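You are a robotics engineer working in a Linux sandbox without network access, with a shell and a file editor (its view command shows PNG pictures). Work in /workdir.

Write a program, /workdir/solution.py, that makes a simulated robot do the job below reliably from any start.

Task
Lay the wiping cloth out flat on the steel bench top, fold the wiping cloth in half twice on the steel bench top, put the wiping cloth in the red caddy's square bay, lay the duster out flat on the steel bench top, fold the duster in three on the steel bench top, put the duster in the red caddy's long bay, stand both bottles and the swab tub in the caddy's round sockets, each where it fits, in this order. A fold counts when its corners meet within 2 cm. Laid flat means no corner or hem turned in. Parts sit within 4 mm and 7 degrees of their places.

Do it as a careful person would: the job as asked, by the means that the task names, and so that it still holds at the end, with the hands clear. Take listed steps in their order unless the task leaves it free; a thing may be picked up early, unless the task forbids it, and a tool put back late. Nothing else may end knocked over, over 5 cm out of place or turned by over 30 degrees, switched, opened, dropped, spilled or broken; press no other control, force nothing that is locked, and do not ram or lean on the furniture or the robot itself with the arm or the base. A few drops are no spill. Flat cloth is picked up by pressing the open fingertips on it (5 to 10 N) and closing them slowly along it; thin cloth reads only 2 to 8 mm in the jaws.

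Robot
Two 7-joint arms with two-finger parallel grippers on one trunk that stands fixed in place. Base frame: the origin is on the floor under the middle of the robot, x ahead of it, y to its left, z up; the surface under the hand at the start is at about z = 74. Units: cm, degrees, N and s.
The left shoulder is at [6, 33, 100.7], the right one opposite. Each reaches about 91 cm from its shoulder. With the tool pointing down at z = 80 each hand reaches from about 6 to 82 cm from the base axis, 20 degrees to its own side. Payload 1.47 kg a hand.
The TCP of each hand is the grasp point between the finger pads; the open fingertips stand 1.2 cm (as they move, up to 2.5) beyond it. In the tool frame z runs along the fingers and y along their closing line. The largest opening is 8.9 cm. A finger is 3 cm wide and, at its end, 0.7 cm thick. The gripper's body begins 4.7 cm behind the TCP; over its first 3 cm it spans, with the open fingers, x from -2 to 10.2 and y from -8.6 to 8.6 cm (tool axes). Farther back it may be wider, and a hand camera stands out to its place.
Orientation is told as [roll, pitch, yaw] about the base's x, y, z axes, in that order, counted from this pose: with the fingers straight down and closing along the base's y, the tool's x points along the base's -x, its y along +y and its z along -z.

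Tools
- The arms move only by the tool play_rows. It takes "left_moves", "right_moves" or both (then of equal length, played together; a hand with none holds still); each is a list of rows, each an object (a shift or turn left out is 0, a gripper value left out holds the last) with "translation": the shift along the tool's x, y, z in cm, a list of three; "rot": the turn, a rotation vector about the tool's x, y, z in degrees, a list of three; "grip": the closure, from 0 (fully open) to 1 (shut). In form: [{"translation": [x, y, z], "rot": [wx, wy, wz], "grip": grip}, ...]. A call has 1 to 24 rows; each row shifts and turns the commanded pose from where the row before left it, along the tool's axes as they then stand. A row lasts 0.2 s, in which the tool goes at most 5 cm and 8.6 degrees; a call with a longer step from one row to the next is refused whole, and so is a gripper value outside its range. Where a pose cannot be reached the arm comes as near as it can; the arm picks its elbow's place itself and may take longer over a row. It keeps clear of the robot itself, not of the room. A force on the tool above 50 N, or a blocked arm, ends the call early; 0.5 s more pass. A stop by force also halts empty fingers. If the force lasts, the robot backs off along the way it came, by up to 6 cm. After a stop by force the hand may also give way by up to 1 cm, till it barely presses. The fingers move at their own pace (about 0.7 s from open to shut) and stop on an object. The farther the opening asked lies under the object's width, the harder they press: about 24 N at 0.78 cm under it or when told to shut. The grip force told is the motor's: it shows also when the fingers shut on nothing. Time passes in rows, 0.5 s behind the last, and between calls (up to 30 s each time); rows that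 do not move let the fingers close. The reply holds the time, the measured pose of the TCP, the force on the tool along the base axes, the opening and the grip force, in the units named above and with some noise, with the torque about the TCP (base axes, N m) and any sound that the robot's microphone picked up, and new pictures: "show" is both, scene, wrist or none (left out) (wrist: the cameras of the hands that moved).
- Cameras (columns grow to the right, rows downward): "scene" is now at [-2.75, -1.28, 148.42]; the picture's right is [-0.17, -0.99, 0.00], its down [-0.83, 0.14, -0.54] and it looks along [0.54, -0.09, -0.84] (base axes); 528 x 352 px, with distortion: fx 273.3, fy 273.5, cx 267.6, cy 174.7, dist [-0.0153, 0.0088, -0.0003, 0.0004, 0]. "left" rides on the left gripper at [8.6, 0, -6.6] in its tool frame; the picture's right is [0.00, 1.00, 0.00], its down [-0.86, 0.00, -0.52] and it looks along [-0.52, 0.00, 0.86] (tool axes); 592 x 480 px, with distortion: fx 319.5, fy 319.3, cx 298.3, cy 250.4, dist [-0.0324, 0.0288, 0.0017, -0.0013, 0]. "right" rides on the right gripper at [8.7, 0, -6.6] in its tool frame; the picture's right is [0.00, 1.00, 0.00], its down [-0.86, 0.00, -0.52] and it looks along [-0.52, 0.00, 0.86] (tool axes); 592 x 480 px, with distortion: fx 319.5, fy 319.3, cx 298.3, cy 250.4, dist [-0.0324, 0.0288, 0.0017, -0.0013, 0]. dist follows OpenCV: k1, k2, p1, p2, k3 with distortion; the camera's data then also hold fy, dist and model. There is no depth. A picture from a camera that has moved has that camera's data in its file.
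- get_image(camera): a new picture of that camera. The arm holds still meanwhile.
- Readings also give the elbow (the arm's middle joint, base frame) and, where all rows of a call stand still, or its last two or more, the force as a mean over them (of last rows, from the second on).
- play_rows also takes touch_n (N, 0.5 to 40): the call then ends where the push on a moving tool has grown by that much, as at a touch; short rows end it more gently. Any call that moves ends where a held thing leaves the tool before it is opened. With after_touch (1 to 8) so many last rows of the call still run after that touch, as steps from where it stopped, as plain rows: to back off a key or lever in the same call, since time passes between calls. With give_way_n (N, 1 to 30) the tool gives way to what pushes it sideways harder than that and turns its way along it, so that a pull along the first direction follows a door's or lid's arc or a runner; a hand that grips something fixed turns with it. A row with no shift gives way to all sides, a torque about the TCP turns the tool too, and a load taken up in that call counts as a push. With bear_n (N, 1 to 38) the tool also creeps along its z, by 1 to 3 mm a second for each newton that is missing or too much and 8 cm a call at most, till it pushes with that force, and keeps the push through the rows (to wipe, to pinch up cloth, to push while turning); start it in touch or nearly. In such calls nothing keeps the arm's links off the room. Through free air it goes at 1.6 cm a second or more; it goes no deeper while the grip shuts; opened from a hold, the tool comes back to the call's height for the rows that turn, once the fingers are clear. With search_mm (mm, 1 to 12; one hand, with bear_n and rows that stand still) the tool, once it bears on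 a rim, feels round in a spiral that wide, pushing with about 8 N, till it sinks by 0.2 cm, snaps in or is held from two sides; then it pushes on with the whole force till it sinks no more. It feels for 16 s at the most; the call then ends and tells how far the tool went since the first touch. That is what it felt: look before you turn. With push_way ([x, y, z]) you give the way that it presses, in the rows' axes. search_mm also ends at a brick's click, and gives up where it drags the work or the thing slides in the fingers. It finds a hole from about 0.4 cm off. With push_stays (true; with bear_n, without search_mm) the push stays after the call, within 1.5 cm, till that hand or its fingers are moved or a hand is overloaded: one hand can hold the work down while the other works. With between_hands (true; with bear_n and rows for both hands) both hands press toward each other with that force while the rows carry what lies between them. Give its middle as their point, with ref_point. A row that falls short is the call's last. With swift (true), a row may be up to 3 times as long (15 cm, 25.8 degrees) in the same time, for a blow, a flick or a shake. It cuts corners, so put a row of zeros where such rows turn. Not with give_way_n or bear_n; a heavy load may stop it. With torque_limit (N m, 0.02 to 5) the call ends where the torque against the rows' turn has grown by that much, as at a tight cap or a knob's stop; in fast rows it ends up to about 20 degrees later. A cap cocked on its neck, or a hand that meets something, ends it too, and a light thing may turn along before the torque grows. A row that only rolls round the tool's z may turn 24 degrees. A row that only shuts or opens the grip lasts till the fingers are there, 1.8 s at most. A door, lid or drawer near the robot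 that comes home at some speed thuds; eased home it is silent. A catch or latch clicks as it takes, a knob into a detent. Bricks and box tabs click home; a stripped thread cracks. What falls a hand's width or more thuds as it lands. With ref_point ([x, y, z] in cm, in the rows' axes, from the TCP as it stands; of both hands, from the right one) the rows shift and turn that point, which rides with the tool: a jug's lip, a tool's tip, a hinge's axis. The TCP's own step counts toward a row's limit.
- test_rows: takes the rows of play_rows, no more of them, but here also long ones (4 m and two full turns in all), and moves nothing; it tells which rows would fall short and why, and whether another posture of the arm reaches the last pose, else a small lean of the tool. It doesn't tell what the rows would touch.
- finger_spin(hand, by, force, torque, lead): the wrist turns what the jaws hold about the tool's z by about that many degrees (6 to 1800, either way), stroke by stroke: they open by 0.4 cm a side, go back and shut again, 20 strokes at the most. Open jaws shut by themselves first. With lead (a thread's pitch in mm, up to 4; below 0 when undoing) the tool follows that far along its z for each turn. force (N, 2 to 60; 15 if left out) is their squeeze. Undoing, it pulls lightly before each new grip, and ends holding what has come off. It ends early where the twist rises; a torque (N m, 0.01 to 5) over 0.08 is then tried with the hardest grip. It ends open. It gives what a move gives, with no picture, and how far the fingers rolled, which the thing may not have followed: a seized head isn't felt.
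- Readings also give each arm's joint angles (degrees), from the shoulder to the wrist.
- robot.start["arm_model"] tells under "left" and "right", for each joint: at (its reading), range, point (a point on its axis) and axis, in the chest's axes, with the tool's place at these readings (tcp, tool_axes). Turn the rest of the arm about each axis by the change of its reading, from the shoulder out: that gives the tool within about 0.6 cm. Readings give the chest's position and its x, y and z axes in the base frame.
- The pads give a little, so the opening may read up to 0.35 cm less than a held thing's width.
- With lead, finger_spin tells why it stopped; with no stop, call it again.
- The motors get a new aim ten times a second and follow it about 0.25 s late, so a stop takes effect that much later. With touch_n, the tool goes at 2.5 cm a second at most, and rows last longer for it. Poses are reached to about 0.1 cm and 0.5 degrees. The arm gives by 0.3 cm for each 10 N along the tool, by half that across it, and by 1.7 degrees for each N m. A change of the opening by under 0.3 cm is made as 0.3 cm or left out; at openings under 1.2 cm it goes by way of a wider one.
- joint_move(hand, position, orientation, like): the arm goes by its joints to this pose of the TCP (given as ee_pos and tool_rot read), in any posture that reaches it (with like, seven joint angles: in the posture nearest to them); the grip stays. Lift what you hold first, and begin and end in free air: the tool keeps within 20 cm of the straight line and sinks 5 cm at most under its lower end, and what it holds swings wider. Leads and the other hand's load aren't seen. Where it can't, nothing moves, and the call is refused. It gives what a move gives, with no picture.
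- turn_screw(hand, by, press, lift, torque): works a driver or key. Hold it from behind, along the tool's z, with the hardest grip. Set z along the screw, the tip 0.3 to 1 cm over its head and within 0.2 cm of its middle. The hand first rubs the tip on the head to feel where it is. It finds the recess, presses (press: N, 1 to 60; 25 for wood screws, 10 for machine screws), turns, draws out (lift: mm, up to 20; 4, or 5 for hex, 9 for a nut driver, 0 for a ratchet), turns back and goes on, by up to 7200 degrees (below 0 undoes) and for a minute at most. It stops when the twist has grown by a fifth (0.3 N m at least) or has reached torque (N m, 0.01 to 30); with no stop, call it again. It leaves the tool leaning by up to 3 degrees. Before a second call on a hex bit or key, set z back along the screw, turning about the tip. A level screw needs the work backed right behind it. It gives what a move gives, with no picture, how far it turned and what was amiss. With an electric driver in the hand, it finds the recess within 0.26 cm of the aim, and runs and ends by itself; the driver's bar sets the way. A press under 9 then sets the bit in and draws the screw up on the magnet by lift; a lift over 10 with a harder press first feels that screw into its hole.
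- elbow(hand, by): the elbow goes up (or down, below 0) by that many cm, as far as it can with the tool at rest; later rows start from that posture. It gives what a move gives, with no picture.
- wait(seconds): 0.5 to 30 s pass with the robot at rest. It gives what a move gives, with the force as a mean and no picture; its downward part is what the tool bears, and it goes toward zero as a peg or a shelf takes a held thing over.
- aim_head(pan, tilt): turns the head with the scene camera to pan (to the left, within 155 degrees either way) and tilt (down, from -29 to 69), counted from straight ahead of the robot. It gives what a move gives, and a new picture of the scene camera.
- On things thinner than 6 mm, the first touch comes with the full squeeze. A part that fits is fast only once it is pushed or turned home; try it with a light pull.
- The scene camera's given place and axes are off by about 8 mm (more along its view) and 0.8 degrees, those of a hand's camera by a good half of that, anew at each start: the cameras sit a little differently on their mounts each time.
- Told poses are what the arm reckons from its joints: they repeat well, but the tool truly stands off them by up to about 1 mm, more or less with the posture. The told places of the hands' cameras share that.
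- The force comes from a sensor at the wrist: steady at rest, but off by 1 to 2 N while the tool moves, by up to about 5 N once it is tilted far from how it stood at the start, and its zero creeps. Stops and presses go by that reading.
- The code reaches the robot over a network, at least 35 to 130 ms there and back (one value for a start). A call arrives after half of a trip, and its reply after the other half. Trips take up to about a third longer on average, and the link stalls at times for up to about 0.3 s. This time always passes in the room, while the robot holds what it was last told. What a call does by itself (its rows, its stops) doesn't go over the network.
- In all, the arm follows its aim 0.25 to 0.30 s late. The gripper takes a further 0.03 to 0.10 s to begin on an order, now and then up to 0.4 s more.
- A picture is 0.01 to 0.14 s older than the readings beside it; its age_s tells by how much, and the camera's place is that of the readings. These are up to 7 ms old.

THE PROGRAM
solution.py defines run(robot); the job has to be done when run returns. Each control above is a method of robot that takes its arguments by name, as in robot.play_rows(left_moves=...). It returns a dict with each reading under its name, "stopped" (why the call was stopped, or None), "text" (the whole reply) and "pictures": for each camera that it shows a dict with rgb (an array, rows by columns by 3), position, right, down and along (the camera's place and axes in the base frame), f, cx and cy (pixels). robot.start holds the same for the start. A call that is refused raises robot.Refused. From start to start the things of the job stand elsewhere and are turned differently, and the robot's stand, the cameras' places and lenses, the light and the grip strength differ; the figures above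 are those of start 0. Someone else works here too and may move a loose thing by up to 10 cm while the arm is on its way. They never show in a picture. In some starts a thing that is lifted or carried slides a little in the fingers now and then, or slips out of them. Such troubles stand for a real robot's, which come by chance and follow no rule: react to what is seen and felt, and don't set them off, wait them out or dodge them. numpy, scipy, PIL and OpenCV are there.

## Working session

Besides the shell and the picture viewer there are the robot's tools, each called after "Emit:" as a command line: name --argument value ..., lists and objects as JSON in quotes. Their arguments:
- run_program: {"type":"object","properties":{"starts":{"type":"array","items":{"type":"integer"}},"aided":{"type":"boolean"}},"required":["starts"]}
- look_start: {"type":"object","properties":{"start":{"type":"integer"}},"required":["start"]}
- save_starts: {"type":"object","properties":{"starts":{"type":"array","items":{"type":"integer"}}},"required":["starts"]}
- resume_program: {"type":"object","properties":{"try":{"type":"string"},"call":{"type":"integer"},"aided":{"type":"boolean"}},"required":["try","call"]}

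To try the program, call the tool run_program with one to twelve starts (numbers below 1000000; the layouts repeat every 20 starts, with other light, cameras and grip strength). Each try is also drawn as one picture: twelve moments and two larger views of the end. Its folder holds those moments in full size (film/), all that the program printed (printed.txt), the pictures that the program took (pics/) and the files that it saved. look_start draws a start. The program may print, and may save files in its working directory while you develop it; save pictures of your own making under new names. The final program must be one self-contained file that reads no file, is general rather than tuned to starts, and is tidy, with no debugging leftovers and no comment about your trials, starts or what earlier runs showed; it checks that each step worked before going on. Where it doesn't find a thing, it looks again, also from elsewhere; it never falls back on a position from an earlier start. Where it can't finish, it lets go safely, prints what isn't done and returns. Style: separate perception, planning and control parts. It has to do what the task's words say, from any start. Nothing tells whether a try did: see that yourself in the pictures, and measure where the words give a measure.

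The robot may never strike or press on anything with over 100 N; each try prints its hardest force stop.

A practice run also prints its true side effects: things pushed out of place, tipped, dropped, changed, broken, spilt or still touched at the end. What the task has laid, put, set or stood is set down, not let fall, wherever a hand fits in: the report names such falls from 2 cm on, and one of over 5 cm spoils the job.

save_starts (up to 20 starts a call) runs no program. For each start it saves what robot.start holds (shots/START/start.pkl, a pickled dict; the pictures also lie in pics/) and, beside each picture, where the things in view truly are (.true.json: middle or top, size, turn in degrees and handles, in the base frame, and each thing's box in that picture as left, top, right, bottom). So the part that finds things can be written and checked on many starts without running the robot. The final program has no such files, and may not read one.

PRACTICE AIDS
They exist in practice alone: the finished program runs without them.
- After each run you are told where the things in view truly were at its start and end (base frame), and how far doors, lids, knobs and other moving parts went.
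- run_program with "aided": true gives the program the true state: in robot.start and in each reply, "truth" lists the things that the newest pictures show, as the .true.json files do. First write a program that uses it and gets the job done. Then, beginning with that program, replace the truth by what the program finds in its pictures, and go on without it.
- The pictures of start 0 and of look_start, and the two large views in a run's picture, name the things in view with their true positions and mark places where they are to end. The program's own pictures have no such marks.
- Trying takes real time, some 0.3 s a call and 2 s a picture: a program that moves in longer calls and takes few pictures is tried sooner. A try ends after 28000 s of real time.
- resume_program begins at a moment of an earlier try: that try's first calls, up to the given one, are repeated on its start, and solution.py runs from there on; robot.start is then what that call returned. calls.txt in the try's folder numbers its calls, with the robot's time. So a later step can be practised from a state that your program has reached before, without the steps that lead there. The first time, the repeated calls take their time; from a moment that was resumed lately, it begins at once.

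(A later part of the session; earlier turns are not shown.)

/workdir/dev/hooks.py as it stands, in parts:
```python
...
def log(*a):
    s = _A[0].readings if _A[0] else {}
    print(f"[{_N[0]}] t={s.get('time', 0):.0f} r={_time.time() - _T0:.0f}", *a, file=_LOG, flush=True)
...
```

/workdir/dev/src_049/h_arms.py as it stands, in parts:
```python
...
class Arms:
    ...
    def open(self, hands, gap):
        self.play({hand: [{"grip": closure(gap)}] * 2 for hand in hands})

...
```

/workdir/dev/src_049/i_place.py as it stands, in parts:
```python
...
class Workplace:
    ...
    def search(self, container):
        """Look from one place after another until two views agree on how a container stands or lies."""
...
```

```bash
cd /workdir; cat src/j_cloth.py
```

```text
class ClothWork:
    """Flattens, folds and stows one cloth."""

    def __init__(self, arms, place, cloth):
        self.arms, self.place, self.cloth = arms, place, cloth
        self.whereabouts = self.doubted = None
        self.released, self.misses, self.peeled = [], 0, False

    def put_away(self):
        """Lay the cloth flat, fold it and put it in its bay; begin anew where a fold doesn't hold."""
        for _ in range(5):
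            try:
                return self.stow(self.fold(*self.lay_flat()))
            except Setback as setback:
                print(f"Beginning anew after {self.arms.readings['time']:.0f} s: {setback}.")
        raise Trouble(f"the {self.cloth.name} doesn't stay folded")

    def fold(self, patch, quad):
        raise NotImplementedError

    def take_edge(self, grips, out, nip):
        raise NotImplementedError

    def see(self, height=50.0):
        """The whole cloth, seen from above."""
        arms, place = self.arms, self.place
        for attempt in range(6):
            if self.whereabouts is None:
                patch = find_patch(arms.look("scene"), self.cloth.colour, place.bench, 1.0)
                self.whereabouts = (place.centre, place.caddy.middle)[attempt % 2] if patch is None else patch.middle
            hand, other = HANDS if self.whereabouts[1] > place.centre[1] - 20 else HANDS[::-1]
            yaw = (270, 180, 180, 120)[2 * (hand == "right") + attempt // 2 % 2]
            arms.travel({hand: view_pose(hand, self.whereabouts, yaw, height), other: place.rest(other)})
            patch = find_patch(arms.look(hand), self.cloth.colour, place.bench, 0.2 if hand == "left" else 0.9)
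            self.whereabouts = None if patch is None else patch.box()[0]
            if patch is not None and patch.whole:
                return patch
            height = min(height + 5, 55)
        raise Trouble(f"the {self.cloth.name} is not in view")

    def see_from_right(self, patch):
        """The cloth as the right hand sees it from the other side, where a raised corner can't pass for a flat one."""
        arms = self.arms
        arms.travel({"left": self.place.rest("left"), "right": view_pose("right", patch.middle, 90, 50.0)})
        other = find_patch(arms.look("right"), self.cloth.colour, self.place.bench)
        return other if other is not None and other.whole else patch

    def approach(self, grips, patch):
        """Bring the hands over their grips. Tells whether the cloth still lies as it was seen."""
        waiting = {hand: self.place.rest(hand) for hand in HANDS if hand not in grips}
        self.arms.travel({**waiting, **{hand: pose.raised_to(TABLE + 9) for hand, pose in grips.items()}})
        hand = next(iter(grips))
        seen_twice = self.doubted is not None and apart(self.doubted, patch.middle) < 0.8
        unmoved = seen_twice or lies_as_seen(patch, self.arms.look(hand), self.cloth.colour, grips[hand].xy)
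        self.doubted = None if unmoved else patch.middle
        return unmoved

    def carry(self, waypoints, **options):
        """Move with the cloth. Where that fails or a hand loses it, lay it down and give the step up."""
        hands = list(waypoints[0])
        stopped = "the cloth slipped" if not self.arms.hold_cloth(hands) else self.arms.follow(waypoints, **options)
        if stopped or not self.arms.hold_cloth(hands):
            self.put_down(hands)
            raise Setback(f"the {self.cloth.name} had to be put down: {stopped or 'it slipped'}")

    def put_down(self, hands):
        """Lay whatever these hands still hold on the free bench top."""
        arms, centre = self.arms, self.place.centre
        holding = [hand for hand in hands if arms.hold_cloth([hand])]
        self.whereabouts, self.released = None, []
        if len(holding) == 1 and arms.pose(holding[0]).tip[2] > TABLE + 6:
            hand = holding[0]
            other = HANDS[hand == "left"]
            arms.follow([{other: self.place.rest(other).but(yaw=arms.pose(other).yaw)}])
            way, yaw = toward(180), arms.pose(hand).yaw
            path = drawing_path(centre + 11 * way, way, self.cloth.side, 2.0)
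            arms.follow([{hand: Pose(point, yaw)} for point in [at(arms.pose(hand).xy, path[0][2])] + path], step=3)
        elif holding:
            arms.follow([carried(arms.poses(holding), at(centre, arms.pose(holding[0]).tip[2])),
                         carried(arms.poses(holding), at(centre + [8, 0], TABLE + 1.0))] if len(holding) == 2 else
                        [{holding[0]: arms.pose(holding[0]).moved(up=-0.1)}], step=3)
        if holding:
            arms.let_go(holding, 5.0)

    def move_aside(self):
        """Slide the cloth off the free part of the bench top."""
        bench, centre = self.place.bench, self.place.centre
        for _ in range(5):
            patch = self.see(42.0)
            if np.hypot(*(patch.outline - centre).T).min() > 26:
                return
            with contextlib.suppress(Setback):
                self.slide_to(patch, np.array([bench.near + 36, bench.left - 14]))
        if np.hypot(*(self.see(42.0).outline - centre).T).min() < 21:
            raise Trouble(f"the {self.cloth.name} can't be moved out of the way")

    def slide_to(self, patch, spot):
        """Push the cloth to a spot by the part of it that goes first."""
        shift = spot - patch.middle
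        shift *= min(1.0, 28 / apart(shift, 0))
        inner = patch.inner_places(2.5)
        lead = inner[np.argmax((inner - patch.middle) @ unit(shift) - 0.5 * np.abs((inner - patch.middle) @ across(unit(shift))))]
        self.whereabouts = patch.middle + shift * self.push(patch, lead, shift, 4.0)

    def push(self, patch, spot, shift, force):
        """Press on a spot of the cloth and push it along as far as a hand reaches. Returns the share that was done."""
        for share, hand in itertools.product((1.0, 0.7, 0.45, 0.25), HANDS):
            grips = easiest_grips({hand: [pose for pose in pinch_poses(hand, spot, shift, 1.5)
                                          if in_reach(hand, pose.moved(share * shift, up=3))]})
            if grips:
                if not self.approach(grips, patch):
                    return 0.0
                self.arms.slide(hand, grips[hand], share * shift, force)
                return share
        raise Setback(f"the {self.cloth.name} is out of reach")

    def lay_flat(self):
        """Spread and smooth the cloth until it lies flat. Returns its patch and quad.

        What smoothing doesn't mend is tucked under; the cloth is then turned over, which brings that to the top."""
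        cloth, flips, flipped, stale, widest = self.cloth, 0, False, 0, 0.0
        for attempt in range(20):
            patch, tucked = self.see(), False
            if self.place.caddy.gap(patch.outline).min() < 0.5:
                self.fetch(patch)
                continue
            if lies_open(patch, cloth, flipped):
                patch, off = self.smooth_out(patch, 2 + (flips > 0))
                tucked = off > 1.05 + 0.3 * (flips > 0) + 0.1 * flips + 0.02 * attempt
                if not tucked and apart(patch.middle, self.place.centre) < 12:
                    return patch, fit_quad(patch)
            stale = 0 if patch.area > 1.08 * widest else stale + 1
            widest, flipped = max(widest, patch.area), False
            doubled = 0.38 < patch.area / cloth.side ** 2 < 0.56 and not self.peeled and peeling_stroke(patch)
            self.peeled = bool(doubled)
            if doubled:
                self.push(patch, *doubled, 2.5)
            elif patch.area < 0.6 * cloth.side ** 2 and (stale > 3 or attempt % 2 == 0 and lies_folded(patch)):
                self.shake_loose(patch, attempt)
                stale, widest = 0, 0.0
            else:
                with contextlib.suppress(Setback):
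                    flipped = self.open_further(patch, flip=tucked) and tucked
                    flips += flipped
        raise Trouble(f"the {cloth.name} doesn't lie flat")

    def smooth_out(self, patch, least_rounds):
        """Stroke the corners of the open cloth for as long as that helps. Returns its patch and how uneven it stays."""
        cloth, done, last = self.cloth, [], math.inf
        for rounds in itertools.count():
            judged, tolerance, off = patch, 0.62 + 0.08 * rounds, unevenness(patch, cloth)
            if off < tolerance:
                judged = max(patch, self.see_from_right(patch), key=lambda seen: unevenness(seen, cloth))
                off = unevenness(judged, cloth)
            gaining = rounds < least_rounds or (rounds < 6 and off < max(last - 0.25, 1.3))
            plan = gaining and tolerance <= off < 10 and plan_smoothing(judged, cloth, done)
            if not plan:
                return patch, off
            strokes, poses = plan
            if self.approach(poses, judged):
                self.arms.smooth(poses, strokes)
                done += strokes.values()
            patch, last = self.see(), off

    def open_further(self, patch, flip):
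        """Spread the cloth by its best pair of tips, or else bring it where it has some. Tells whether it was spread."""
        centre, pairs = self.place.centre, ranked_pairs(patch, fit_quad(patch), self.cloth, self.released)
        astray = apart(patch.middle, centre) > 10
        for worth, a, b in pairs:
            if worth < (0.7 if astray else 0.0) * pairs[0][0] or astray and patch.area < 0.28 * self.cloth.side ** 2:
                break
            plan = plan_spread(patch, self.cloth, a, b, centre, TIP_NIPS[self.misses % len(TIP_NIPS)], flip)
            if plan:
                return self.approach(plan.grips, patch) and self.spread(plan)
        if astray:
            self.slide_to(patch, centre)
        else:
            self.shake_loose(patch, 0)
        return False

    def spread(self, plan):
        """Pinch two tips, let the cloth hang between them and draw it out over the bench. Tells whether that was done."""
        arms, centre, side = self.arms, self.place.centre, self.cloth.side
        if not arms.pinch(plan.grips, plan.nip.force, slack=0.8,
                          shifts={hand: inward * plan.nip.shift for hand, inward in plan.inward.items()}):
            arms.unpinch_tips(plan.outward(arms.poses()))
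            self.misses += 1
            return False
        self.misses, self.whereabouts = 0, centre
        held, line = arms.poses(), toward(self.cloth.heading + 90)
        swing = wrap(heading(line) - heading(held["left"].xy - held["right"].xy))
        span = np.clip(apart(held["left"].xy, held["right"].xy) - 0.8, 10.5, side - 3)
        yaws = {hand: pose.yaw + swing for hand, pose in held.items()}
        self.carry([{hand: pose.moved(up=14) for hand, pose in held.items()},
                    carried(held, at(centre, TABLE + 19), swing / 2),
                    side_by_side(at(centre, TABLE + 20), line, span, yaws)], step=2.6)
        span = arms.tauten(side - 4.2)
        for share in (1.0, 0.6, 0.3, 0.0):
            yaws = {hand: pose.yaw + swing + share * (plan.turns[hand] - swing) for hand, pose in held.items()}
            if hands_room(side_by_side(at(centre, TABLE), line, span, yaws)) > 1.5:
                break
        self.draw_out(lambda middle: side_by_side(middle, line, span, yaws), plan.way, side - 1.5)
        if plan.flip:
            arms.sweep_free(3.0, 4.5 * plan.way, -0.2)
        else:
            arms.unpinch_tips(plan.outward(arms.poses()))
        return True

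    def draw_out(self, hands_at, way, hang):
        """Lay the hanging cloth down. Its foot meets the bench slowly and at a low angle, so that it trails."""
        centre = self.place.centre
        for drag in (8.0, 6.0, 4.0, 2.0, 0.0):
            path = [hands_at(point) for point in drawing_path(centre + way * (hang / 2 - 1.5), way, hang, drag)]
            if all(apart(pose.xy, SHOULDERS[hand][:2]) < 83 for hand, pose in path[0].items()):
                break
        self.carry([hands_at(at(centre, TABLE + hang + 1.5)), *path[:1] * 5], step=2.4)
        self.carry(path[1:2], step=0.8)
        self.carry(path[2:], step=2.0)
        self.released, self.whereabouts = [pose.xy for pose in self.arms.poses().values()], centre

    def shake_loose(self, patch, choice):
        """Lift the top layer alone near a tip, so that folds fall out, and lay the cloth down again."""
        tips = find_tips(patch)
        for tip in tips[choice % max(len(tips), 1):] + tips:
            grips = easiest_grips({"left": pinch_poses("left", tip.place + 4.0 * tip.inward, tip.inward, 4.0)})
            if grips:
                if self.approach(grips, patch):
                    if self.arms.pinch(grips, 7.0, TABLE + 0.5):
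                        self.arms.rise(["left"], 28.0)
                    self.put_down(["left"])
                return
        self.slide_to(patch, self.place.centre + [1, 0])

    def fetch(self, patch):
        """Take the cloth out of or off the caddy and lay it on the free bench top."""
        arms, caddy = self.arms, self.place.caddy
        grips = easiest_grips({"right": pinch_poses("right", spot_between_walls(patch, caddy), toward(caddy.turn), 4.5)})
        if grips is None:
            raise Trouble(f"the {self.cloth.name} is out of reach")
        arms.travel({"left": self.place.rest("left"), "right": grips["right"].raised_to(RIM + 4)})
        if arms.pinch(grips, 9.0, arms.feel_down("right", TABLE + 0.3)) and arms.opening("right") < 2.5:
            arms.rise(["right"], self.cloth.side + 3)
            self.put_down(["right"])
        else:
            arms.let_go(["right"], 5.0)

    def take_by_line(self, patch, quad, share, way, nips, take):
        """Take hold of a ridge along a fold line with both hands.

        Returns the line's middle, the way across it, the cloth's length that way and the width of the pinch."""
        for nip in nips:
            first, second, way, length = fold_line(quad, share, way)
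            grips = line_grips(first, second, nip)
            if grips is None:
                raise Setback(f"the fold line of the {self.cloth.name} is out of reach")
            if self.approach(grips, patch) and take(grips, nip):
                return (first + second) / 2, way, length, nip.gap
            patch = self.see()
            quad = fit_quad(patch)
            if quad is None:
                break
        raise Setback(f"the {self.cloth.name} can't be taken along its fold line")

    def pinch_ridge(self, grips, nip):
        """Pinch a single layer with both hands, or else smooth it out again. Tells whether they hold it."""
        arms, thickest = self.arms, 0.8 if nip is RIDGE_NIPS[0] else 2.0
        if arms.pinch(grips, nip.force, TABLE + 0.25) and max(map(arms.opening, HANDS)) < thickest:
            return True
        arms.unpinch(HANDS, nip.gap + 1.0, nip.force)
        return False

    def iron(self, strokes):
        """Press a fresh fold and stroke its flap flat."""
        poses = stroke_poses(strokes)
        if poses:
            self.arms.travel({hand: pose.raised_to(TABLE + 9) for hand, pose in poses.items()})
            self.arms.smooth(poses, strokes, tilt=2.6)

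    def see_folded(self, length, width, tolerance=FOLD_TOLERANCE):
        """The cloth and its quad, if it lies folded to this size."""
        patch = self.see(44.0)
        quad = fit_quad(patch)
        if fold_error(quad, length, width) > tolerance:
            raise Setback(f"the corners of the {self.cloth.name} don't meet")
        return patch, quad

    def stow(self, patch):
        """Put the folded cloth in its bay."""
        place, bay, lips = self.place, self.cloth.bay, self.cloth.lips
        for attempt in range(6):
            if place.caddy_has_moved():
                place.look_at_caddy()
            if place.caddy.gap(patch.outline).min() > 0.5:
                with contextlib.suppress(Setback):
                    self.lay_in_bay(patch, lips[attempt % len(lips)], choosy=attempt < len(lips))
            elif place.caddy.beyond(bay, patch.outline).max() < 2.5:
                self.nudge_into_bay(patch)
            else:
                break
            patch = self.see_folded(*self.cloth.folded, self.cloth.tolerance)[0]
            if self.is_in_bay(patch):
                return
        raise Setback(f"the {self.cloth.name} doesn't lie in the {bay.name}")

    def is_in_bay(self, patch):
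        return self.place.caddy.beyond(self.cloth.bay, patch.outline).max() < 0.4

    def lay_in_bay(self, patch, nip, choosy):
        """Take the folded cloth by an edge, let it hang and lay it into its bay.

        A `choosy` try is given up where the hand at the loose layers has missed the inner ones or bunched up the outer one."""
        arms, place = self.arms, self.place
        grips, out, hang = plan_stow(fit_quad(patch), self.cloth, place.caddy, nip)
        if not self.approach(grips, patch):
            return
        taken = self.take_edge(grips, out, nip)
        if not taken or choosy and not self.cloth.thick < arms.opening(next(iter(grips))) < 0.9:
            return arms.let_go(list(grips), 3.0)
        held, way = arms.poses(grips), toward(place.caddy.turn + 180)
        middle, swing = np.mean([pose.xy for pose in held.values()], axis=0), wrap(heading(way) - heading(out))
        path = path_into_bay(place.caddy, self.cloth, hang)
        self.carry([carried(held, at(middle - 0.3 * hang * out, TABLE + 0.6 * hang)),
                    carried(held, at(middle - 0.7 * hang * out, path[0][2]))], step=1.5)
        self.carry([carried(held, path[0], swing)], step=2.0, turn=4)
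        self.whereabouts = place.caddy.place(self.cloth.bay.middle)
        if place.caddy_has_moved():
            path, self.whereabouts = drawing_path(place.centre + way * hang / 2, way, hang, 4.0, TABLE + 0.3), place.centre
        self.carry([carried(held, point, swing) for point in path[:1] * 4 + path[1:]], step=1.2)
        arms.let_go(list(grips), 3.0)

    def nudge_into_bay(self, patch):
        """Push a cloth that rests on a wall of its bay toward the bay's middle."""
        caddy, middle = self.place.caddy, patch.box()[0]
        shift = caddy.place(self.cloth.bay.middle) - middle
        grips = easiest_grips({"right": pinch_poses("right", middle + unit(shift), toward(caddy.turn), 1.5)})
        if grips and self.approach(grips, patch):
            self.arms.slide("right", grips["right"], shift, top=CADDY_FLOOR + 1.0)


class WipingClothWork(ClothWork):

    def fold(self, patch, quad):
        side, first, second = self.cloth.side, toward(self.cloth.heading - 90), toward(self.cloth.heading + 167)
        self.halve(patch, quad, first, FIRST_HALVING, RIDGE_NIPS, self.pinch_ridge)
        self.halve(*self.see_folded(side, side / 2), second, SECOND_HALVING, TENT_NIPS, self.squeeze_ridge)
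        return self.see_folded(*self.cloth.folded)[0]

    def take_edge(self, grips, out, nip):
        return self.arms.pinch(grips, nip.force, TABLE + 0.7, dict.fromkeys(grips, -nip.shift * out))

    def squeeze_ridge(self, grips, nip):
        """Take both layers of the halved cloth. Tells whether the hands hold them.

        The right hand pinches them where the fold joins them and lifts them into a tent, whose ridge the left hand takes."""
        arms = self.arms
        arms.pinch({"right": grips["right"]}, nip.force, TABLE + 0.5)
        if not 0.27 < arms.opening("right") < 0.8:
            arms.unpinch(["right"], nip.gap + 1.0, nip.force)
            return False
        right = arms.pose("right").raised_to(TABLE + TENT_HEIGHT)
        left = astride_ridge(grips, right, TENT_SLOPE, 2.0)
        arms.move({"left": left.moved(2.5 * unit(left.xy - right.xy), up=6.5).but(gap=5.5)})
        self.carry([{"right": right}], step=0.8)
        for depth in (2.0, 3.0):
            arms.move({"left": astride_ridge(grips, right, TENT_SLOPE, depth).but(gap=5.5)}, step=2.0)
            if arms.squeeze("left") > 0.32:
                break
        self.carry([{"left": astride_ridge(grips, right, 0.0, depth), "right": right}], step=1.0)
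        return True

    def halve(self, patch, quad, way, halving, nips, take):
        """Lift the cloth by its middle line, so that the halves hang together, and lay them down toward `way`."""
        middle, now, length, gap = self.take_by_line(patch, quad, halving.share, way, nips, take)
        swing = wrap(heading(way) - heading(now))
        swing, way = (swing, way) if abs(swing) > 8 else (0.0, now)
        held, hang = self.arms.poses(), (length - gap) / 2
        path = halving_path(held, swing, self.place.centre + way * length / 4, way, hang, halving)
        self.carry([carried(held, at(middle, TABLE + hang + 2.8))], step=1.6)
        self.carry(path[:1], step=1.5, turn=3)
        self.carry(path[1:], step=1.0)
        self.arms.let_go(HANDS, 3.5)
        self.whereabouts = self.place.centre


class DusterWork(ClothWork):

    def fold(self, patch, quad):
        """Fold the near third over and the far third over that, like a letter."""
        side, ahead = self.cloth.side, toward(self.cloth.heading)
        self.fold_flap(patch, quad, -ahead, 0.61, 2.0)
        self.fold_flap(*self.see_folded(side, side * 0.68), ahead, 1.03, 2.6)
        return self.see_folded(*self.cloth.folded)[0]

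    def fold_flap(self, patch, quad, out, share, height):
        """Take the hem that faces `out`, carry it to a share of the cloth's length and let go of it at a height
        at which the fingers stay clear of the layers below."""
        arms = self.arms
        for nip in HEM_NIPS * 2:
            first, second, out, length = fold_line(quad, 1.0, out)
            grips = hem_grips(first, second, out, nip)
            if grips is None:
                self.slide_to(patch, patch.middle - 6.0 * out)
            elif self.approach(grips, patch):
                if arms.lift_hem(grips, out, nip) and min(map(arms.opening, HANDS)) > 0.13:
                    self.carry(flap_path(arms.poses(), -out, share * length / 2 - nip.depth, height), step=1.1, turn=5)
                    self.whereabouts = quad.middle - out * share * length / 4
                    arms.sweep_free(2.0, -3.0 * out, 0.0)
                    return self.iron(flap_strokes(*fold_line(quad, 1 - share / 2, out)[:2], -out))
                arms.let_go(HANDS, 3.0)
            patch = self.see()
            quad = fit_quad(patch)
            if quad is None:
                break
        raise Setback(f"the hem of the {self.cloth.name} can't be taken")

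    def take_edge(self, grips, out, nip):
        return self.arms.lift_hem(grips, out, nip, TABLE + 0.5)
```

```bash
cd /workdir; for s in 140 141 142 144 145 146 150 153 157; do echo == $s; grep -E "JUDGE" runs/049_start$s/log.txt | cut -c1-140; grep -v "^Done" runs/049_start$s/printed.txt | cut -c1-160; done
```

```text
== 140
[113] t=229 r=368 JUDGE 0.43 pairs [ 1.   0.9 29.4 29.6 30.2 28.8] z [0.4 0.1 0.5 0.4]
[137] t=292 r=557 JUDGE 0.57 pairs [1.5 0.9 0.7 0.7 1.4 1.1] z [0.1 0.2 0.7 0.6]
[160] t=342 r=737 JUDGE 0.29 pairs [1.8 0.5 1.2 0.7 1.6 1. ] z [0.5 0.5 1.1 1.2]
[411] t=871 r=1524 JUDGE 1.23 len 26.1 25.9 across [8.  7.7] along [0.3 0.1] z [1.1 0.1 0.3 1.6]
[433] t=915 r=1590 JUDGE 1.01 len 26.3 25.5 across [6.7 6. ] along [ 0.6 -0.3] z [0.8 1.3 0.3 1.5]
[453] t=962 r=1681 JUDGE 0.68 len 25.4 25.8 across [6.1 4.6] along [0.2 0.6] z [1.9 3.3 0.7 2.1]
== 141
[93] t=190 r=286 JUDGE 0.59 pairs [ 0.5  2.6 29.8 29.4 29.2 29.9] z [0.3 0.1 0.9 0.3]
[116] t=246 r=468 JUDGE 0.77 pairs [1.6 1.6 2.1 1.1 2.1 1. ] z [0.1 0.2 1.1 0.5]
[139] t=294 r=671 JUDGE 1.59 pairs [1.3 1.5 1.  0.6 1.8 1.3] z [0.5 0.7 1.2 1.3]
[278] t=582 r=1117 JUDGE 1.07 len 25.6 25.9 across [8.2 8.7] along [1.  1.3] z [1.3 1.9 0.6 0.1]
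[299] t=622 r=1168 JUDGE 0.90 len 26.0 26.0 across [7.1 7.4] along [0.9 0.8] z [1.2 1.1 1.1 1.5]
[318] t=665 r=1249 JUDGE 1.29 len 25.8 25.9 across [5.9 7.2] along [0.7 0.8] z [2.4 1.3 1.9 2.3]
[329] t=681 r=1278 JUDGE 0.53 len 25.5 25.9 across [6.8 7. ] along [0.7 1. ] z [1.7 1.3 1.8 2.3]
== 142
[153] t=306 r=430 JUDGE 0.87 pairs [ 2.2  1.9 29.2 28.2 29.4 27.9] z [0.1 0.1 0.1 1.1]
[177] t=357 r=692 JUDGE 0.77 pairs [1.9 1.1 0.9 1.9 0.8 1.1] z [0.4 0.5 0.3 0.1]
[198] t=400 r=854 JUDGE 1.53 pairs [2.5 1.  2.1 1.3 2.3 0.7] z [1.6 0.8 0.5 0.5]
[313] t=630 r=1152 JUDGE 0.41 len 26.2 26.5 across [10.7 10.7] along [-0.7 -0.4] z [0.1 0.7 1.2 0.9]
[334] t=669 r=1212 JUDGE 0.78 len 25.4 26.5 across [7.8 9. ] along [-1.3 -0.1] z [2.3 0.2 1.2 1.1]
[353] t=710 r=1309 JUDGE 0.72 len 25.0 26.1 across [7.1 8. ] along [-1.5 -0.4] z [3.  1.7 2.1 1.4]
== 144
[110] t=214 r=330 JUDGE 0.76 pairs [ 0.6  1.1 29.4 29.1 29.5 29. ] z [0.3 0.1 0.7 0.4]
[133] t=263 r=545 JUDGE 0.88 pairs [1.2 0.9 1.8 1.2 1.9 0.9] z [0.1 0.2 1.2 0.9]
[155] t=306 r=718 JUDGE 0.47 pairs [1.  1.4 2.  1.1 1.8 1.3] z [0.5 0.7 1.7 1.1]
[332] t=663 r=1265 JUDGE 1.23 len 21.0 26.0 across [13.8  7. ] along [-0.8  4.2] z [1.7 0.7 1.3 0.5]
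[353] t=707 r=1365 JUDGE 1.13 len 20.6 25.3 across [5.1 8.1] along [-2.3  2.3] z [0.5 0.3 0.3 0.4]
[373] t=752 r=1481 JUDGE 0.90 len 19.9 25.9 across [4.8 7.8] along [-2.6  3.3] z [0.9 0.7 1.5 0.9]
== 145
[172] t=342 r=468 JUDGE 0.58 pairs [ 1.   0.6 29.6 29.5 30.  29.1] z [0.3 0.1 0.8 0.6]
[196] t=403 r=774 JUDGE 1.09 pairs [1.5 0.6 0.9 0.9 1.4 1.1] z [0.1 0.2 0.9 0.8]
[218] t=446 r=933 JUDGE 0.76 pairs [1.3 0.7 0.9 0.9 1.5 1. ] z [0.5 0.5 1.3 1.2]
[367] t=760 r=1452 JUDGE 0.96 len 25.5 25.0 across [14.8 14. ] along [0.9 0.4] z [0.6 2.3 1.5 1.4]
[388] t=801 r=1523 JUDGE 0.80 len 26.2 24.9 across [3.8 2.9] along [ 0.9 -0.5] z [0.5 0.5 0.1 0.1]
[408] t=848 r=1637 JUDGE 2.01 len 26.0 25.4 across [1.3 1.9] along [1.2 0.6] z [1.2 1.3 0.5 0.8]
== 146
[128] t=263 r=352 JUDGE 1.14 pairs [ 1.2  3.1 29.4 29.7 28.7 30.3] z [0.5 0.2 1.3 0.1]
[151] t=313 r=550 JUDGE 1.67 pairs [1.8 2.  2.9 1.5 2.4 1.8] z [0.1 0.1 1.6 0.5]
[173] t=356 r=747 JUDGE 1.54 pairs [3.5 1.8 2.8 1.8 3.5 1.2] z [0.5 0.5 2.  1. ]
[388] t=821 r=1499 JUDGE 1.14 len 25.7 25.7 across [10.4  7.8] along [0.2 0.2] z [0.3 1.1 1.5 0.1]
[411] t=866 r=1569 JUDGE 1.24 len 26.3 25.2 across [8.  7.1] along [ 0.6 -0.6] z [0.2 0.8 0.1 1.3]
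[430] t=909 r=1673 JUDGE 0.98 len 26.1 25.6 across [8.7 6.6] along [0.6 0.2] z [1.1 1.6 0.5 1.3]
== 150
[117] t=241 r=342 JUDGE 1.09 pairs [ 0.9  1.1 29.4 29.8 30.5 28.7] z [0.5 0.1 0.4 0.2]
[141] t=304 r=642 JUDGE 1.34 pairs [1.5 1.3 0.5 0.9 1.3 1.8] z [0.1 0.1 0.7 0.5]
[161] t=346 r=811 JUDGE 0.97 pairs [0.7 2.  1.5 0.8 1.  2.2] z [0.5 0.6 1.3 0.7]
[310] t=665 r=1232 JUDGE 0.77 len 25.8 25.8 across [10.7 10.5] along [0.6 0.6] z [0.7 1.1 0.3 0.3]
[331] t=706 r=1324 JUDGE 0.78 len 25.8 25.9 across [9.2 9.4] along [0.6 0.7] z [0.8 0.1 0.3 0.3]
[350] t=750 r=1446 JUDGE 2.19 len 25.8 26.2 across [9.4 8.6] along [-0.5 -0.1] z [1.  0.5 0.7 0.7]
== 153
[156] t=328 r=477 JUDGE 0.89 pairs [ 0.7  1.5 29.4 29.7 30.3 28.8] z [0.4 0.3 0.1 1. ]
[179] t=380 r=751 JUDGE 0.89 pairs [0.6 1.8 1.9 0.5 1.1 1.7] z [0.8 0.3 0.1 0.1]
[200] t=421 r=875 JUDGE 1.20 pairs [1.5 1.2 1.4 0.2 1.4 1.3] z [1.7 0.8 0.7 0.5]
[330] t=684 r=1192 JUDGE 1.68 len 26.3 26.7 across [12.5 12.9] along [-0.3  0.2] z [0.1 0.8 1.  0.5]
[351] t=724 r=1249 JUDGE 1.36 len 24.8 26.5 across [6.8 7.5] along [-1.4  0.4] z [3.1 0.5 1.  0.9]
[370] t=767 r=1366 JUDGE 1.54 len 25.3 26.5 across [7.8 7.3] along [-1.2 -0. ] z [2.5 2.3 1.3 1.5]
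== 157
[176] t=360 r=490 JUDGE 0.57 pairs [ 0.8  1.8 28.9 29.7 30.  28.6] z [0.7 0.1 0.1 1.4]
[199] t=425 r=780 JUDGE 0.76 pairs [1.  1.5 1.7 0.2 1.  1.7] z [1.1 0.2 0.1 0.1]
[219] t=464 r=902 JUDGE 1.25 pairs [1.3 1.4 1.3 1.  1.3 1.6] z [1.6 0.7 0.8 0.5]
[377] t=777 r=1288 JUDGE 0.97 len 25.5 26.6 across [8. 8.] along [-0.3  0.8] z [1.  0.3 0.1 0.1]
[413] t=840 r=1409 JUDGE 1.04 len 25.8 25.9 across [6.8 7. ] along [0.7 0.8] z [1.2 0.4 1.3 1.3]
[425] t=855 r=1441 JUDGE 0.86 len 25.6 25.4 across [6.8 6.9] along [0.8 0.5] z [1.1 0.3 1.  1.3]
[444] t=896 r=1528 JUDGE 2.29 len 26.3 25.4 across [8.6 6.4] along [1.6 0.7] z [1.7 1.  2.9 1.5]
```

```bash
cd /workdir; cat > dev/tolstat.py <<'EOF'
import re,glob,numpy as np
first,second,bay=[],[],[]
for f in sorted(glob.glob('runs/04[3-9]_start*/log.txt')):
    prev=None
    for l in open(f):
        m=re.search(r'JUDGE ([\d.inf]+) pairs \[([^\]]*)\] z \[([^\]]*)\]',l)
        if not m: continue
        e=float(m[1]);p=np.sort(np.array(m[2].split(),float));z=np.array(m[3].split(),float)
        if p[-1]>22: first.append((e,p[1])); prev=1
        elif prev==1: second.append((e,p[-1])); prev=2
        else: bay.append((e,p[-1],z.min()))
for n,d in (('first',first),('second',second),('bay',[b for b in bay if b[2]>0.25])):
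    d=np.array(d);print(n,len(d))
    for lo,hi in ((0,.6),(.6,.9),(.9,1.2),(1.2,1.45),(1.45,1.7),(1.7,2.05),(2.05,3),(3,99)):
        s=d[(d[:,0]>=lo)&(d[:,0]<hi)]
        print(' ',lo,hi,len(s),'ok',int((s[:,1]<=2.05).sum()),np.sort(s[:,1]).tolist()[-14:])
EOF
python3 dev/tolstat.py; sed -n 1,75p src/g_clothplan.py; grep -n "def fold_error" -A14 src/*.py
```

```text
first 50
  0 0.6 17 ok 16 [0.9, 1.0, 1.0, 1.0, 1.1, 1.1, 1.1, 1.2, 1.2, 1.4, 1.4, 1.6, 1.8, 2.6]
  0.6 0.9 19 ok 17 [1.2, 1.2, 1.2, 1.2, 1.3, 1.4, 1.4, 1.4, 1.5, 1.6, 1.6, 1.7, 2.2, 20.6]
  0.9 1.2 7 ok 6 [1.1, 1.2, 1.2, 1.7, 1.8, 2.0, 3.1]
  1.2 1.45 3 ok 1 [1.5, 2.9, 3.2]
  1.45 1.7 2 ok 0 [2.4, 2.6]
  1.7 2.05 1 ok 0 [4.5]
  2.05 3 1 ok 0 [3.8]
  3 99 0 ok 0 []
second 45
  0 0.6 4 ok 2 [1.5, 1.8, 2.1, 2.3]
  0.6 0.9 14 ok 8 [1.5, 1.6, 1.7, 1.7, 1.8, 1.9, 1.9, 1.9, 2.1, 2.1, 2.1, 2.1, 3.2, 3.5]
  0.9 1.2 3 ok 3 [1.4, 1.5, 1.8]
  1.2 1.45 8 ok 4 [1.0, 1.5, 1.7, 1.8, 2.1, 2.1, 2.8, 3.0]
  1.45 1.7 3 ok 0 [2.8, 2.9, 4.8]
  1.7 2.05 1 ok 1 [1.9]
  2.05 3 6 ok 0 [2.7, 2.8, 3.5, 4.0, 4.3, 9.4]
  3 99 6 ok 0 [7.7, 7.8, 8.8, 9.3, 11.2, 12.8]
bay 32
  0 0.6 6 ok 3 [1.8, 1.9, 2.0, 2.1, 4.8, 6.0]
  0.6 0.9 7 ok 4 [1.2, 1.4, 1.5, 1.7, 2.1, 2.2, 7.4]
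  0.9 1.2 2 ok 0 [2.2, 2.2]
  1.2 1.45 5 ok 2 [1.5, 1.6, 2.2, 3.0, 4.5]
  1.45 1.7 3 ok 1 [1.8, 2.5, 3.5]
  1.7 2.05 3 ok 1 [2.0, 2.3, 2.4]
  2.05 3 5 ok 0 [3.6, 4.2, 5.5, 6.1, 7.0]
  3 99 1 ok 0 [6.7]


@dataclass(frozen=True)
class Nip:
    """A way to pinch cloth: how far inside of its outline, how wide, how hard, how far the hand goes inward
    as it shuts, and by how much it leans so that the outer finger is the lower one."""
    inset: float
    gap: float
    force: float
    shift: float = 0.0
    tilt: float = 0.0

    @property
    def depth(self):
        """How far inside of the outline the inner finger stands."""
        return self.inset + self.gap / 2


@dataclass(frozen=True)
class Halving:
    """How a cloth is lifted at a `share` of its length and laid down in half. The left hand is lower by `slant`.
    Over a first shallow `run` the hands `dip` until all corners trail; they end `drag` farther on and `thicker` higher."""
    share: float
    slant: float
    run: float
    dip: float
    drag: float
    thicker: float


@dataclass(frozen=True)
class Cloth:
    """A square cloth and the heading at which the hands reach its folds best. Folded, it has a size, may be off that
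    by a `tolerance` in its bay, is taken by an edge with one of the `lips`, and then reads at least so `thick`."""
    name: str
    colour: str
    side: float
    heading: float
    folded: tuple
    tolerance: float
    lips: tuple
    thick: float
    bay: Bay


WIPING_CLOTH = Cloth("wiping cloth", "blue", 29.7, 20.0, (14.85, 14.85), 2.05,
                     (Nip(1.0, 4.0, 8.0, 2.0, 6.0), Nip(1.4, 4.8, 8.0, 2.4, 6.0)), 0.255, SQUARE_BAY)
DUSTER = Cloth("duster", "yellow", 26.9, -12.0, (26.9, 9.0), 2.8,
               (Nip(0.95, 3.7, 7.0, tilt=5.0), Nip(1.3, 4.3, 7.0, tilt=4.5), Nip(1.6, 4.9, 9.0, tilt=5.0)), 0.225, LONG_BAY)
FOLD_TOLERANCE = 1.7
HEM_TURN = ((2.9, None), (2.5, None), (2.25, None), (2.1, -1), (1.95, 6), (1.8, 13), (1.5, 18), (1.1, 16), (0.7, 10),
            (0.3, 4), (0, 0))
HEM_NIPS = (Nip(0.8, 3.5, 7.0, tilt=2.4), Nip(0.95, 3.7, 7.0, tilt=2.2), Nip(0.7, 3.4, 9.0, tilt=2.8))
TIP_NIPS = (Nip(1.4, 4.0, 8.0, 0.7), Nip(1.8, 5.0, 10.0, 0.7), Nip(2.2, 5.6, 13.0, 0.7))
RIDGE_NIPS = (Nip(2.5, 4.5, 8.0), Nip(3.2, 4.5, 10.0), Nip(2.8, 5.2, 12.0))
TENT_NIPS = (Nip(2.2, 4.5, 12.0), Nip(2.0, 4.6, 16.0), Nip(2.4, 4.8, 20.0))
TENT_HEIGHT, TENT_SLOPE = 7.5, 21.0
FIRST_HALVING, SECOND_HALVING = Halving(0.485, 0.0, 6.0, 1.2, 6.5, 0.0), Halving(0.492, 0.6, 11.5, 3.5, 9.0, 0.3)


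def work_centre(bench, caddy):
    """A free place on the bench top where the hands reach all corners of a cloth."""
    y = max(caddy.corners()[:, 1].max() + 25, 3.0)
    near_corner = np.array([0.0, y]) + 19.6 * toward(WIPING_CLOTH.heading + 135) - SHOULDERS["left"][:2]
    clear_of_shoulder = math.sqrt(max((NEAREST + 0.5) ** 2 - near_corner[1] ** 2, 0)) - near_corner[0]
    return np.array([max(bench.near + 22, 44.0, clear_of_shoulder), y])


def unevenness(patch, cloth):
    """By how many cm a cloth is off lying flat; large where it isn't open."""
    quad = fit_quad(patch)
    if quad is None or patch.area < 0.6 * cloth.side ** 2:
        return 10.0
    lacking = cloth.side - hem_lengths(patch, quad).min()
    return max(quad.dents.max(), 0.7 * (cloth.side - quad.sides.min()), quad.waviness, 0.4 * quad.skew,
src/g_clothplan.py:90:def fold_error(quad, length, width):
src/g_clothplan.py-91-    """By how many cm a folded cloth is off a rectangle of the size that it should have."""
src/g_clothplan.py-92-    if quad is None:
src/g_clothplan.py-93-        return 10.0
src/g_clothplan.py-94-    sides = np.roll(quad.sides, int(quad.sides[0] + quad.sides[2] < quad.sides[1] + quad.sides[3]))
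src/g_clothplan.py-95-    over = sides - [length, width, length, width]
src/g_clothplan.py-96-    return max(1.2 * over.max(), -0.8 * over.min(), 0.8 * quad.dents.max(), 1.2 * quad.waviness, 0.7 * quad.skew)
src/g_clothplan.py-97-
src/g_clothplan.py-98-
src/g_clothplan.py-99-def pinch_poses(hand, spot, direction, gap):
src/g_clothplan.py-100-    """The poses in reach that pinch at a spot along a direction with both fingertips level."""
src/g_clothplan.py-101-    yaw = closing_yaw(hand, spot, direction)
src/g_clothplan.py-102-    poses = [Pose(at(spot, TABLE), yaw + half, lean * toward(yaw), gap)
src/g_clothplan.py-103-             for half in (0, -180, 180) for lean in (0, 6, -6, 12, -12, 20, -20)]
src/g_clothplan.py-104-    return [pose for pose in poses if wrist_strain(hand, pose) < 163 and in_reach(hand, pose.moved(up=9))]
```

```bash
cd /workdir; for s in 145 144 153; do echo == $s; grep -n "JUDGE" runs/049_start$s/log.txt | sed -n 4p | cut -c1-40; ls runs/049_start$s/pics | awk -F_ '{print}' | grep png | tr '\n' ' ' | tail -c 900; echo; done
```

```text
== 145
78:[367] t=760 r=1452 JUDGE 0.96 len 25.
098_left.png 107_left.png 111_left.png 132_left.png 136_left.png 146_left.png 148_left.png 155_left.png 160_left.png 169_left.png 173_left.png 182_left.png 186_right.png 190_left.png 206_left.png 209_left.png 233_left.png 234_scene.png 237_left.png 245_scene.png 255_right.png 258_left.png 261_left.png 268_left.png 273_left.png 286_left.png 290_left.png 308_left.png 311_left.png 330_left.png 333_left.png 342_left.png 345_left.png 353_left.png 358_left.png 376_left.png 380_left.png 389_left.png 392_right.png 396_left.png 414_left.png 418_left.png 436_left.png 437_scene.png 439_right.png 447_scene.png 456_right.png 458_right.png 460_right.png 470_right.png 473_right.png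 475_right.png 477_right.png 483_scene.png 489_right.png 492_right.png 494_right.png 504_right.png 506_right.png 508_right.png 510_right.png 517_scene.png 523_right.png 526_right.png 528_right.png 534_scene.png 540_right.png 
== 144
65:[332] t=663 r=1265 JUDGE 1.23 len 21.
png 024_left.png 027_left.png 030_right.png 032_right.png 033_scene.png 035_left.png 039_left.png 048_left.png 049_scene.png 051_left.png 055_left.png 081_left.png 086_left.png 097_left.png 101_left.png 110_left.png 113_right.png 118_left.png 137_left.png 140_left.png 163_left.png 164_scene.png 167_left.png 176_scene.png 187_right.png 189_left.png 192_left.png 200_left.png 203_left.png 212_left.png 216_left.png 236_left.png 241_left.png 262_left.png 266_left.png 276_left.png 280_left.png 290_left.png 294_left.png 313_left.png 316_left.png 325_left.png 329_left.png 339_left.png 343_left.png 352_left.png 355_right.png 359_left.png 378_left.png 381_left.png 400_left.png 401_scene.png 403_right.png 411_scene.png 420_right.png 422_right.png 424_right.png 431_scene.png 437_right.png 440_right.png 442_right.png 448_scene.png 454_right.png 457_right.png 459_right.png 465_scene.png 471_right.png 
== 153
63:[330] t=684 r=1192 JUDGE 1.68 len 26.
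eft.png 101_left.png 110_left.png 115_left.png 135_left.png 139_left.png 148_left.png 152_right.png 157_left.png 165_left.png 168_right.png 172_left.png 190_left.png 193_left.png 215_left.png 216_scene.png 219_left.png 226_scene.png 236_right.png 239_left.png 242_left.png 249_left.png 254_left.png 272_left.png 276_left.png 294_left.png 298_left.png 308_left.png 312_left.png 321_left.png 325_left.png 333_left.png 336_right.png 340_left.png 350_left.png 353_right.png 356_left.png 375_left.png 378_left.png 397_left.png 398_scene.png 400_right.png 408_scene.png 416_right.png 418_right.png 420_right.png 426_scene.png 432_right.png 435_right.png 437_right.png 447_right.png 449_right.png 450_scene.png 463_right.png 465_right.png 466_scene.png 480_right.png 482_right.png 485_right.png 488_right.png 491_right.png 498_scene.png 504_right.png 507_right.png 509_right.png 515_scene.png 521_right.png 
```

```bash
cd /workdir; cat > dev/m1.py <<'EOF'
import cv2,numpy as np,glob,re
rows=[]
for s in (145,144,153,150,142,140,141,146):
    ls=[l for l in open(f'runs/049_start{s}/log.txt') if 'JUDGE' in l and 'across' in l]
    n=int(re.match(r'\[(\d+)\]',ls[0])[1])
    fs=sorted(glob.glob(f'runs/049_start{s}/pics/*_left.png'))
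    f=min(fs,key=lambda f:abs(int(f.split('/')[-1][:3])-(n+22)))
    # nearest picture by index offset is found from the calls
    rows.append((s,n,[x.split('/')[-1][:3] for x in fs if n-3<=int(x.split('/')[-1][:3])<=n+40]))
print(rows)
EOF
python3 dev/m1.py; sed -n 70,80p runs/049_start145/log.txt | cut -c1-200; grep -n "" runs/049_start145/calls.txt | sed -n 366,370p | cut -c1-160
```

```text
[(145, 367, ['376', '380', '389', '396']), (144, 332, ['329', '339', '343', '352', '359']), (153, 330, ['333', '340', '350', '356']), (150, 310, ['315', '319', '328', '335']), (142, 313, ['310', '320', '324', '333', '340']), (140, 411, ['408', '412', '421', '427', '436', '442']), (141, 278, ['281', '285', '295', '301']), (146, 388, ['387', '396', '404', '412', '419'])]
[346] t=720 r=1355 FLAT yellow (0.99, array([0.8, 0.4, 0.2, 0.8]), array([1.4, 0.2, 0.1, 1.5]))
[351] t=730 r=1371    pressed l z 0.08 tilt 2.30 F 6.4 M -29
[351] t=730 r=1371    pressed r z 0.12 tilt 2.30 F 7.8 M -13
[353] t=734 r=1384 pinched (0.8,) [0.24, 0.24]
[359] t=748 r=1421 > smooth 0h 3h
[362] t=754 r=1445    ! stopped in row 3 (left hand): the held thing left the tool; the commanded pose is now the measured one
[362] t=754 r=1445    follow: stopped in row 3 (left hand): the held thing left the tool;  goal {'left': (array([50.8, 27.6, 79.2]), 271), 'right': (array([45.4,  4.5, 79.2]), 243)} | l tip [50.7 27.6
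[367] t=760 r=1452 SEE yellow area 0.62 open 0.64 top 76.3 sides [26.9 17.1 26.2 17.1] dents [0.2 0.7 0.  0.6] wav 0.3 skew 0.4 short [0.8 1.8 3.  0.7] z [1.4 0.6 2.3 1.5] unev 7.45 l
[367] t=760 r=1452 JUDGE 0.96 len 25.5 25.0 across [14.8 14. ] along [0.9 0.4] z [0.6 2.3 1.5 1.4]
[372] t=769 r=1461    pressed l z 0.05 tilt 2.00 F 7.4 M 16
[372] t=769 r=1461    pressed r z 0.10 tilt 2.20 F 7.0 M 0
366:366 760.4 s play_rows
367:367 760.5 s get_image
368:368 763.1 s joint_move
369:369 765.8 s play_rows
370:370 765.9 s get_image
```

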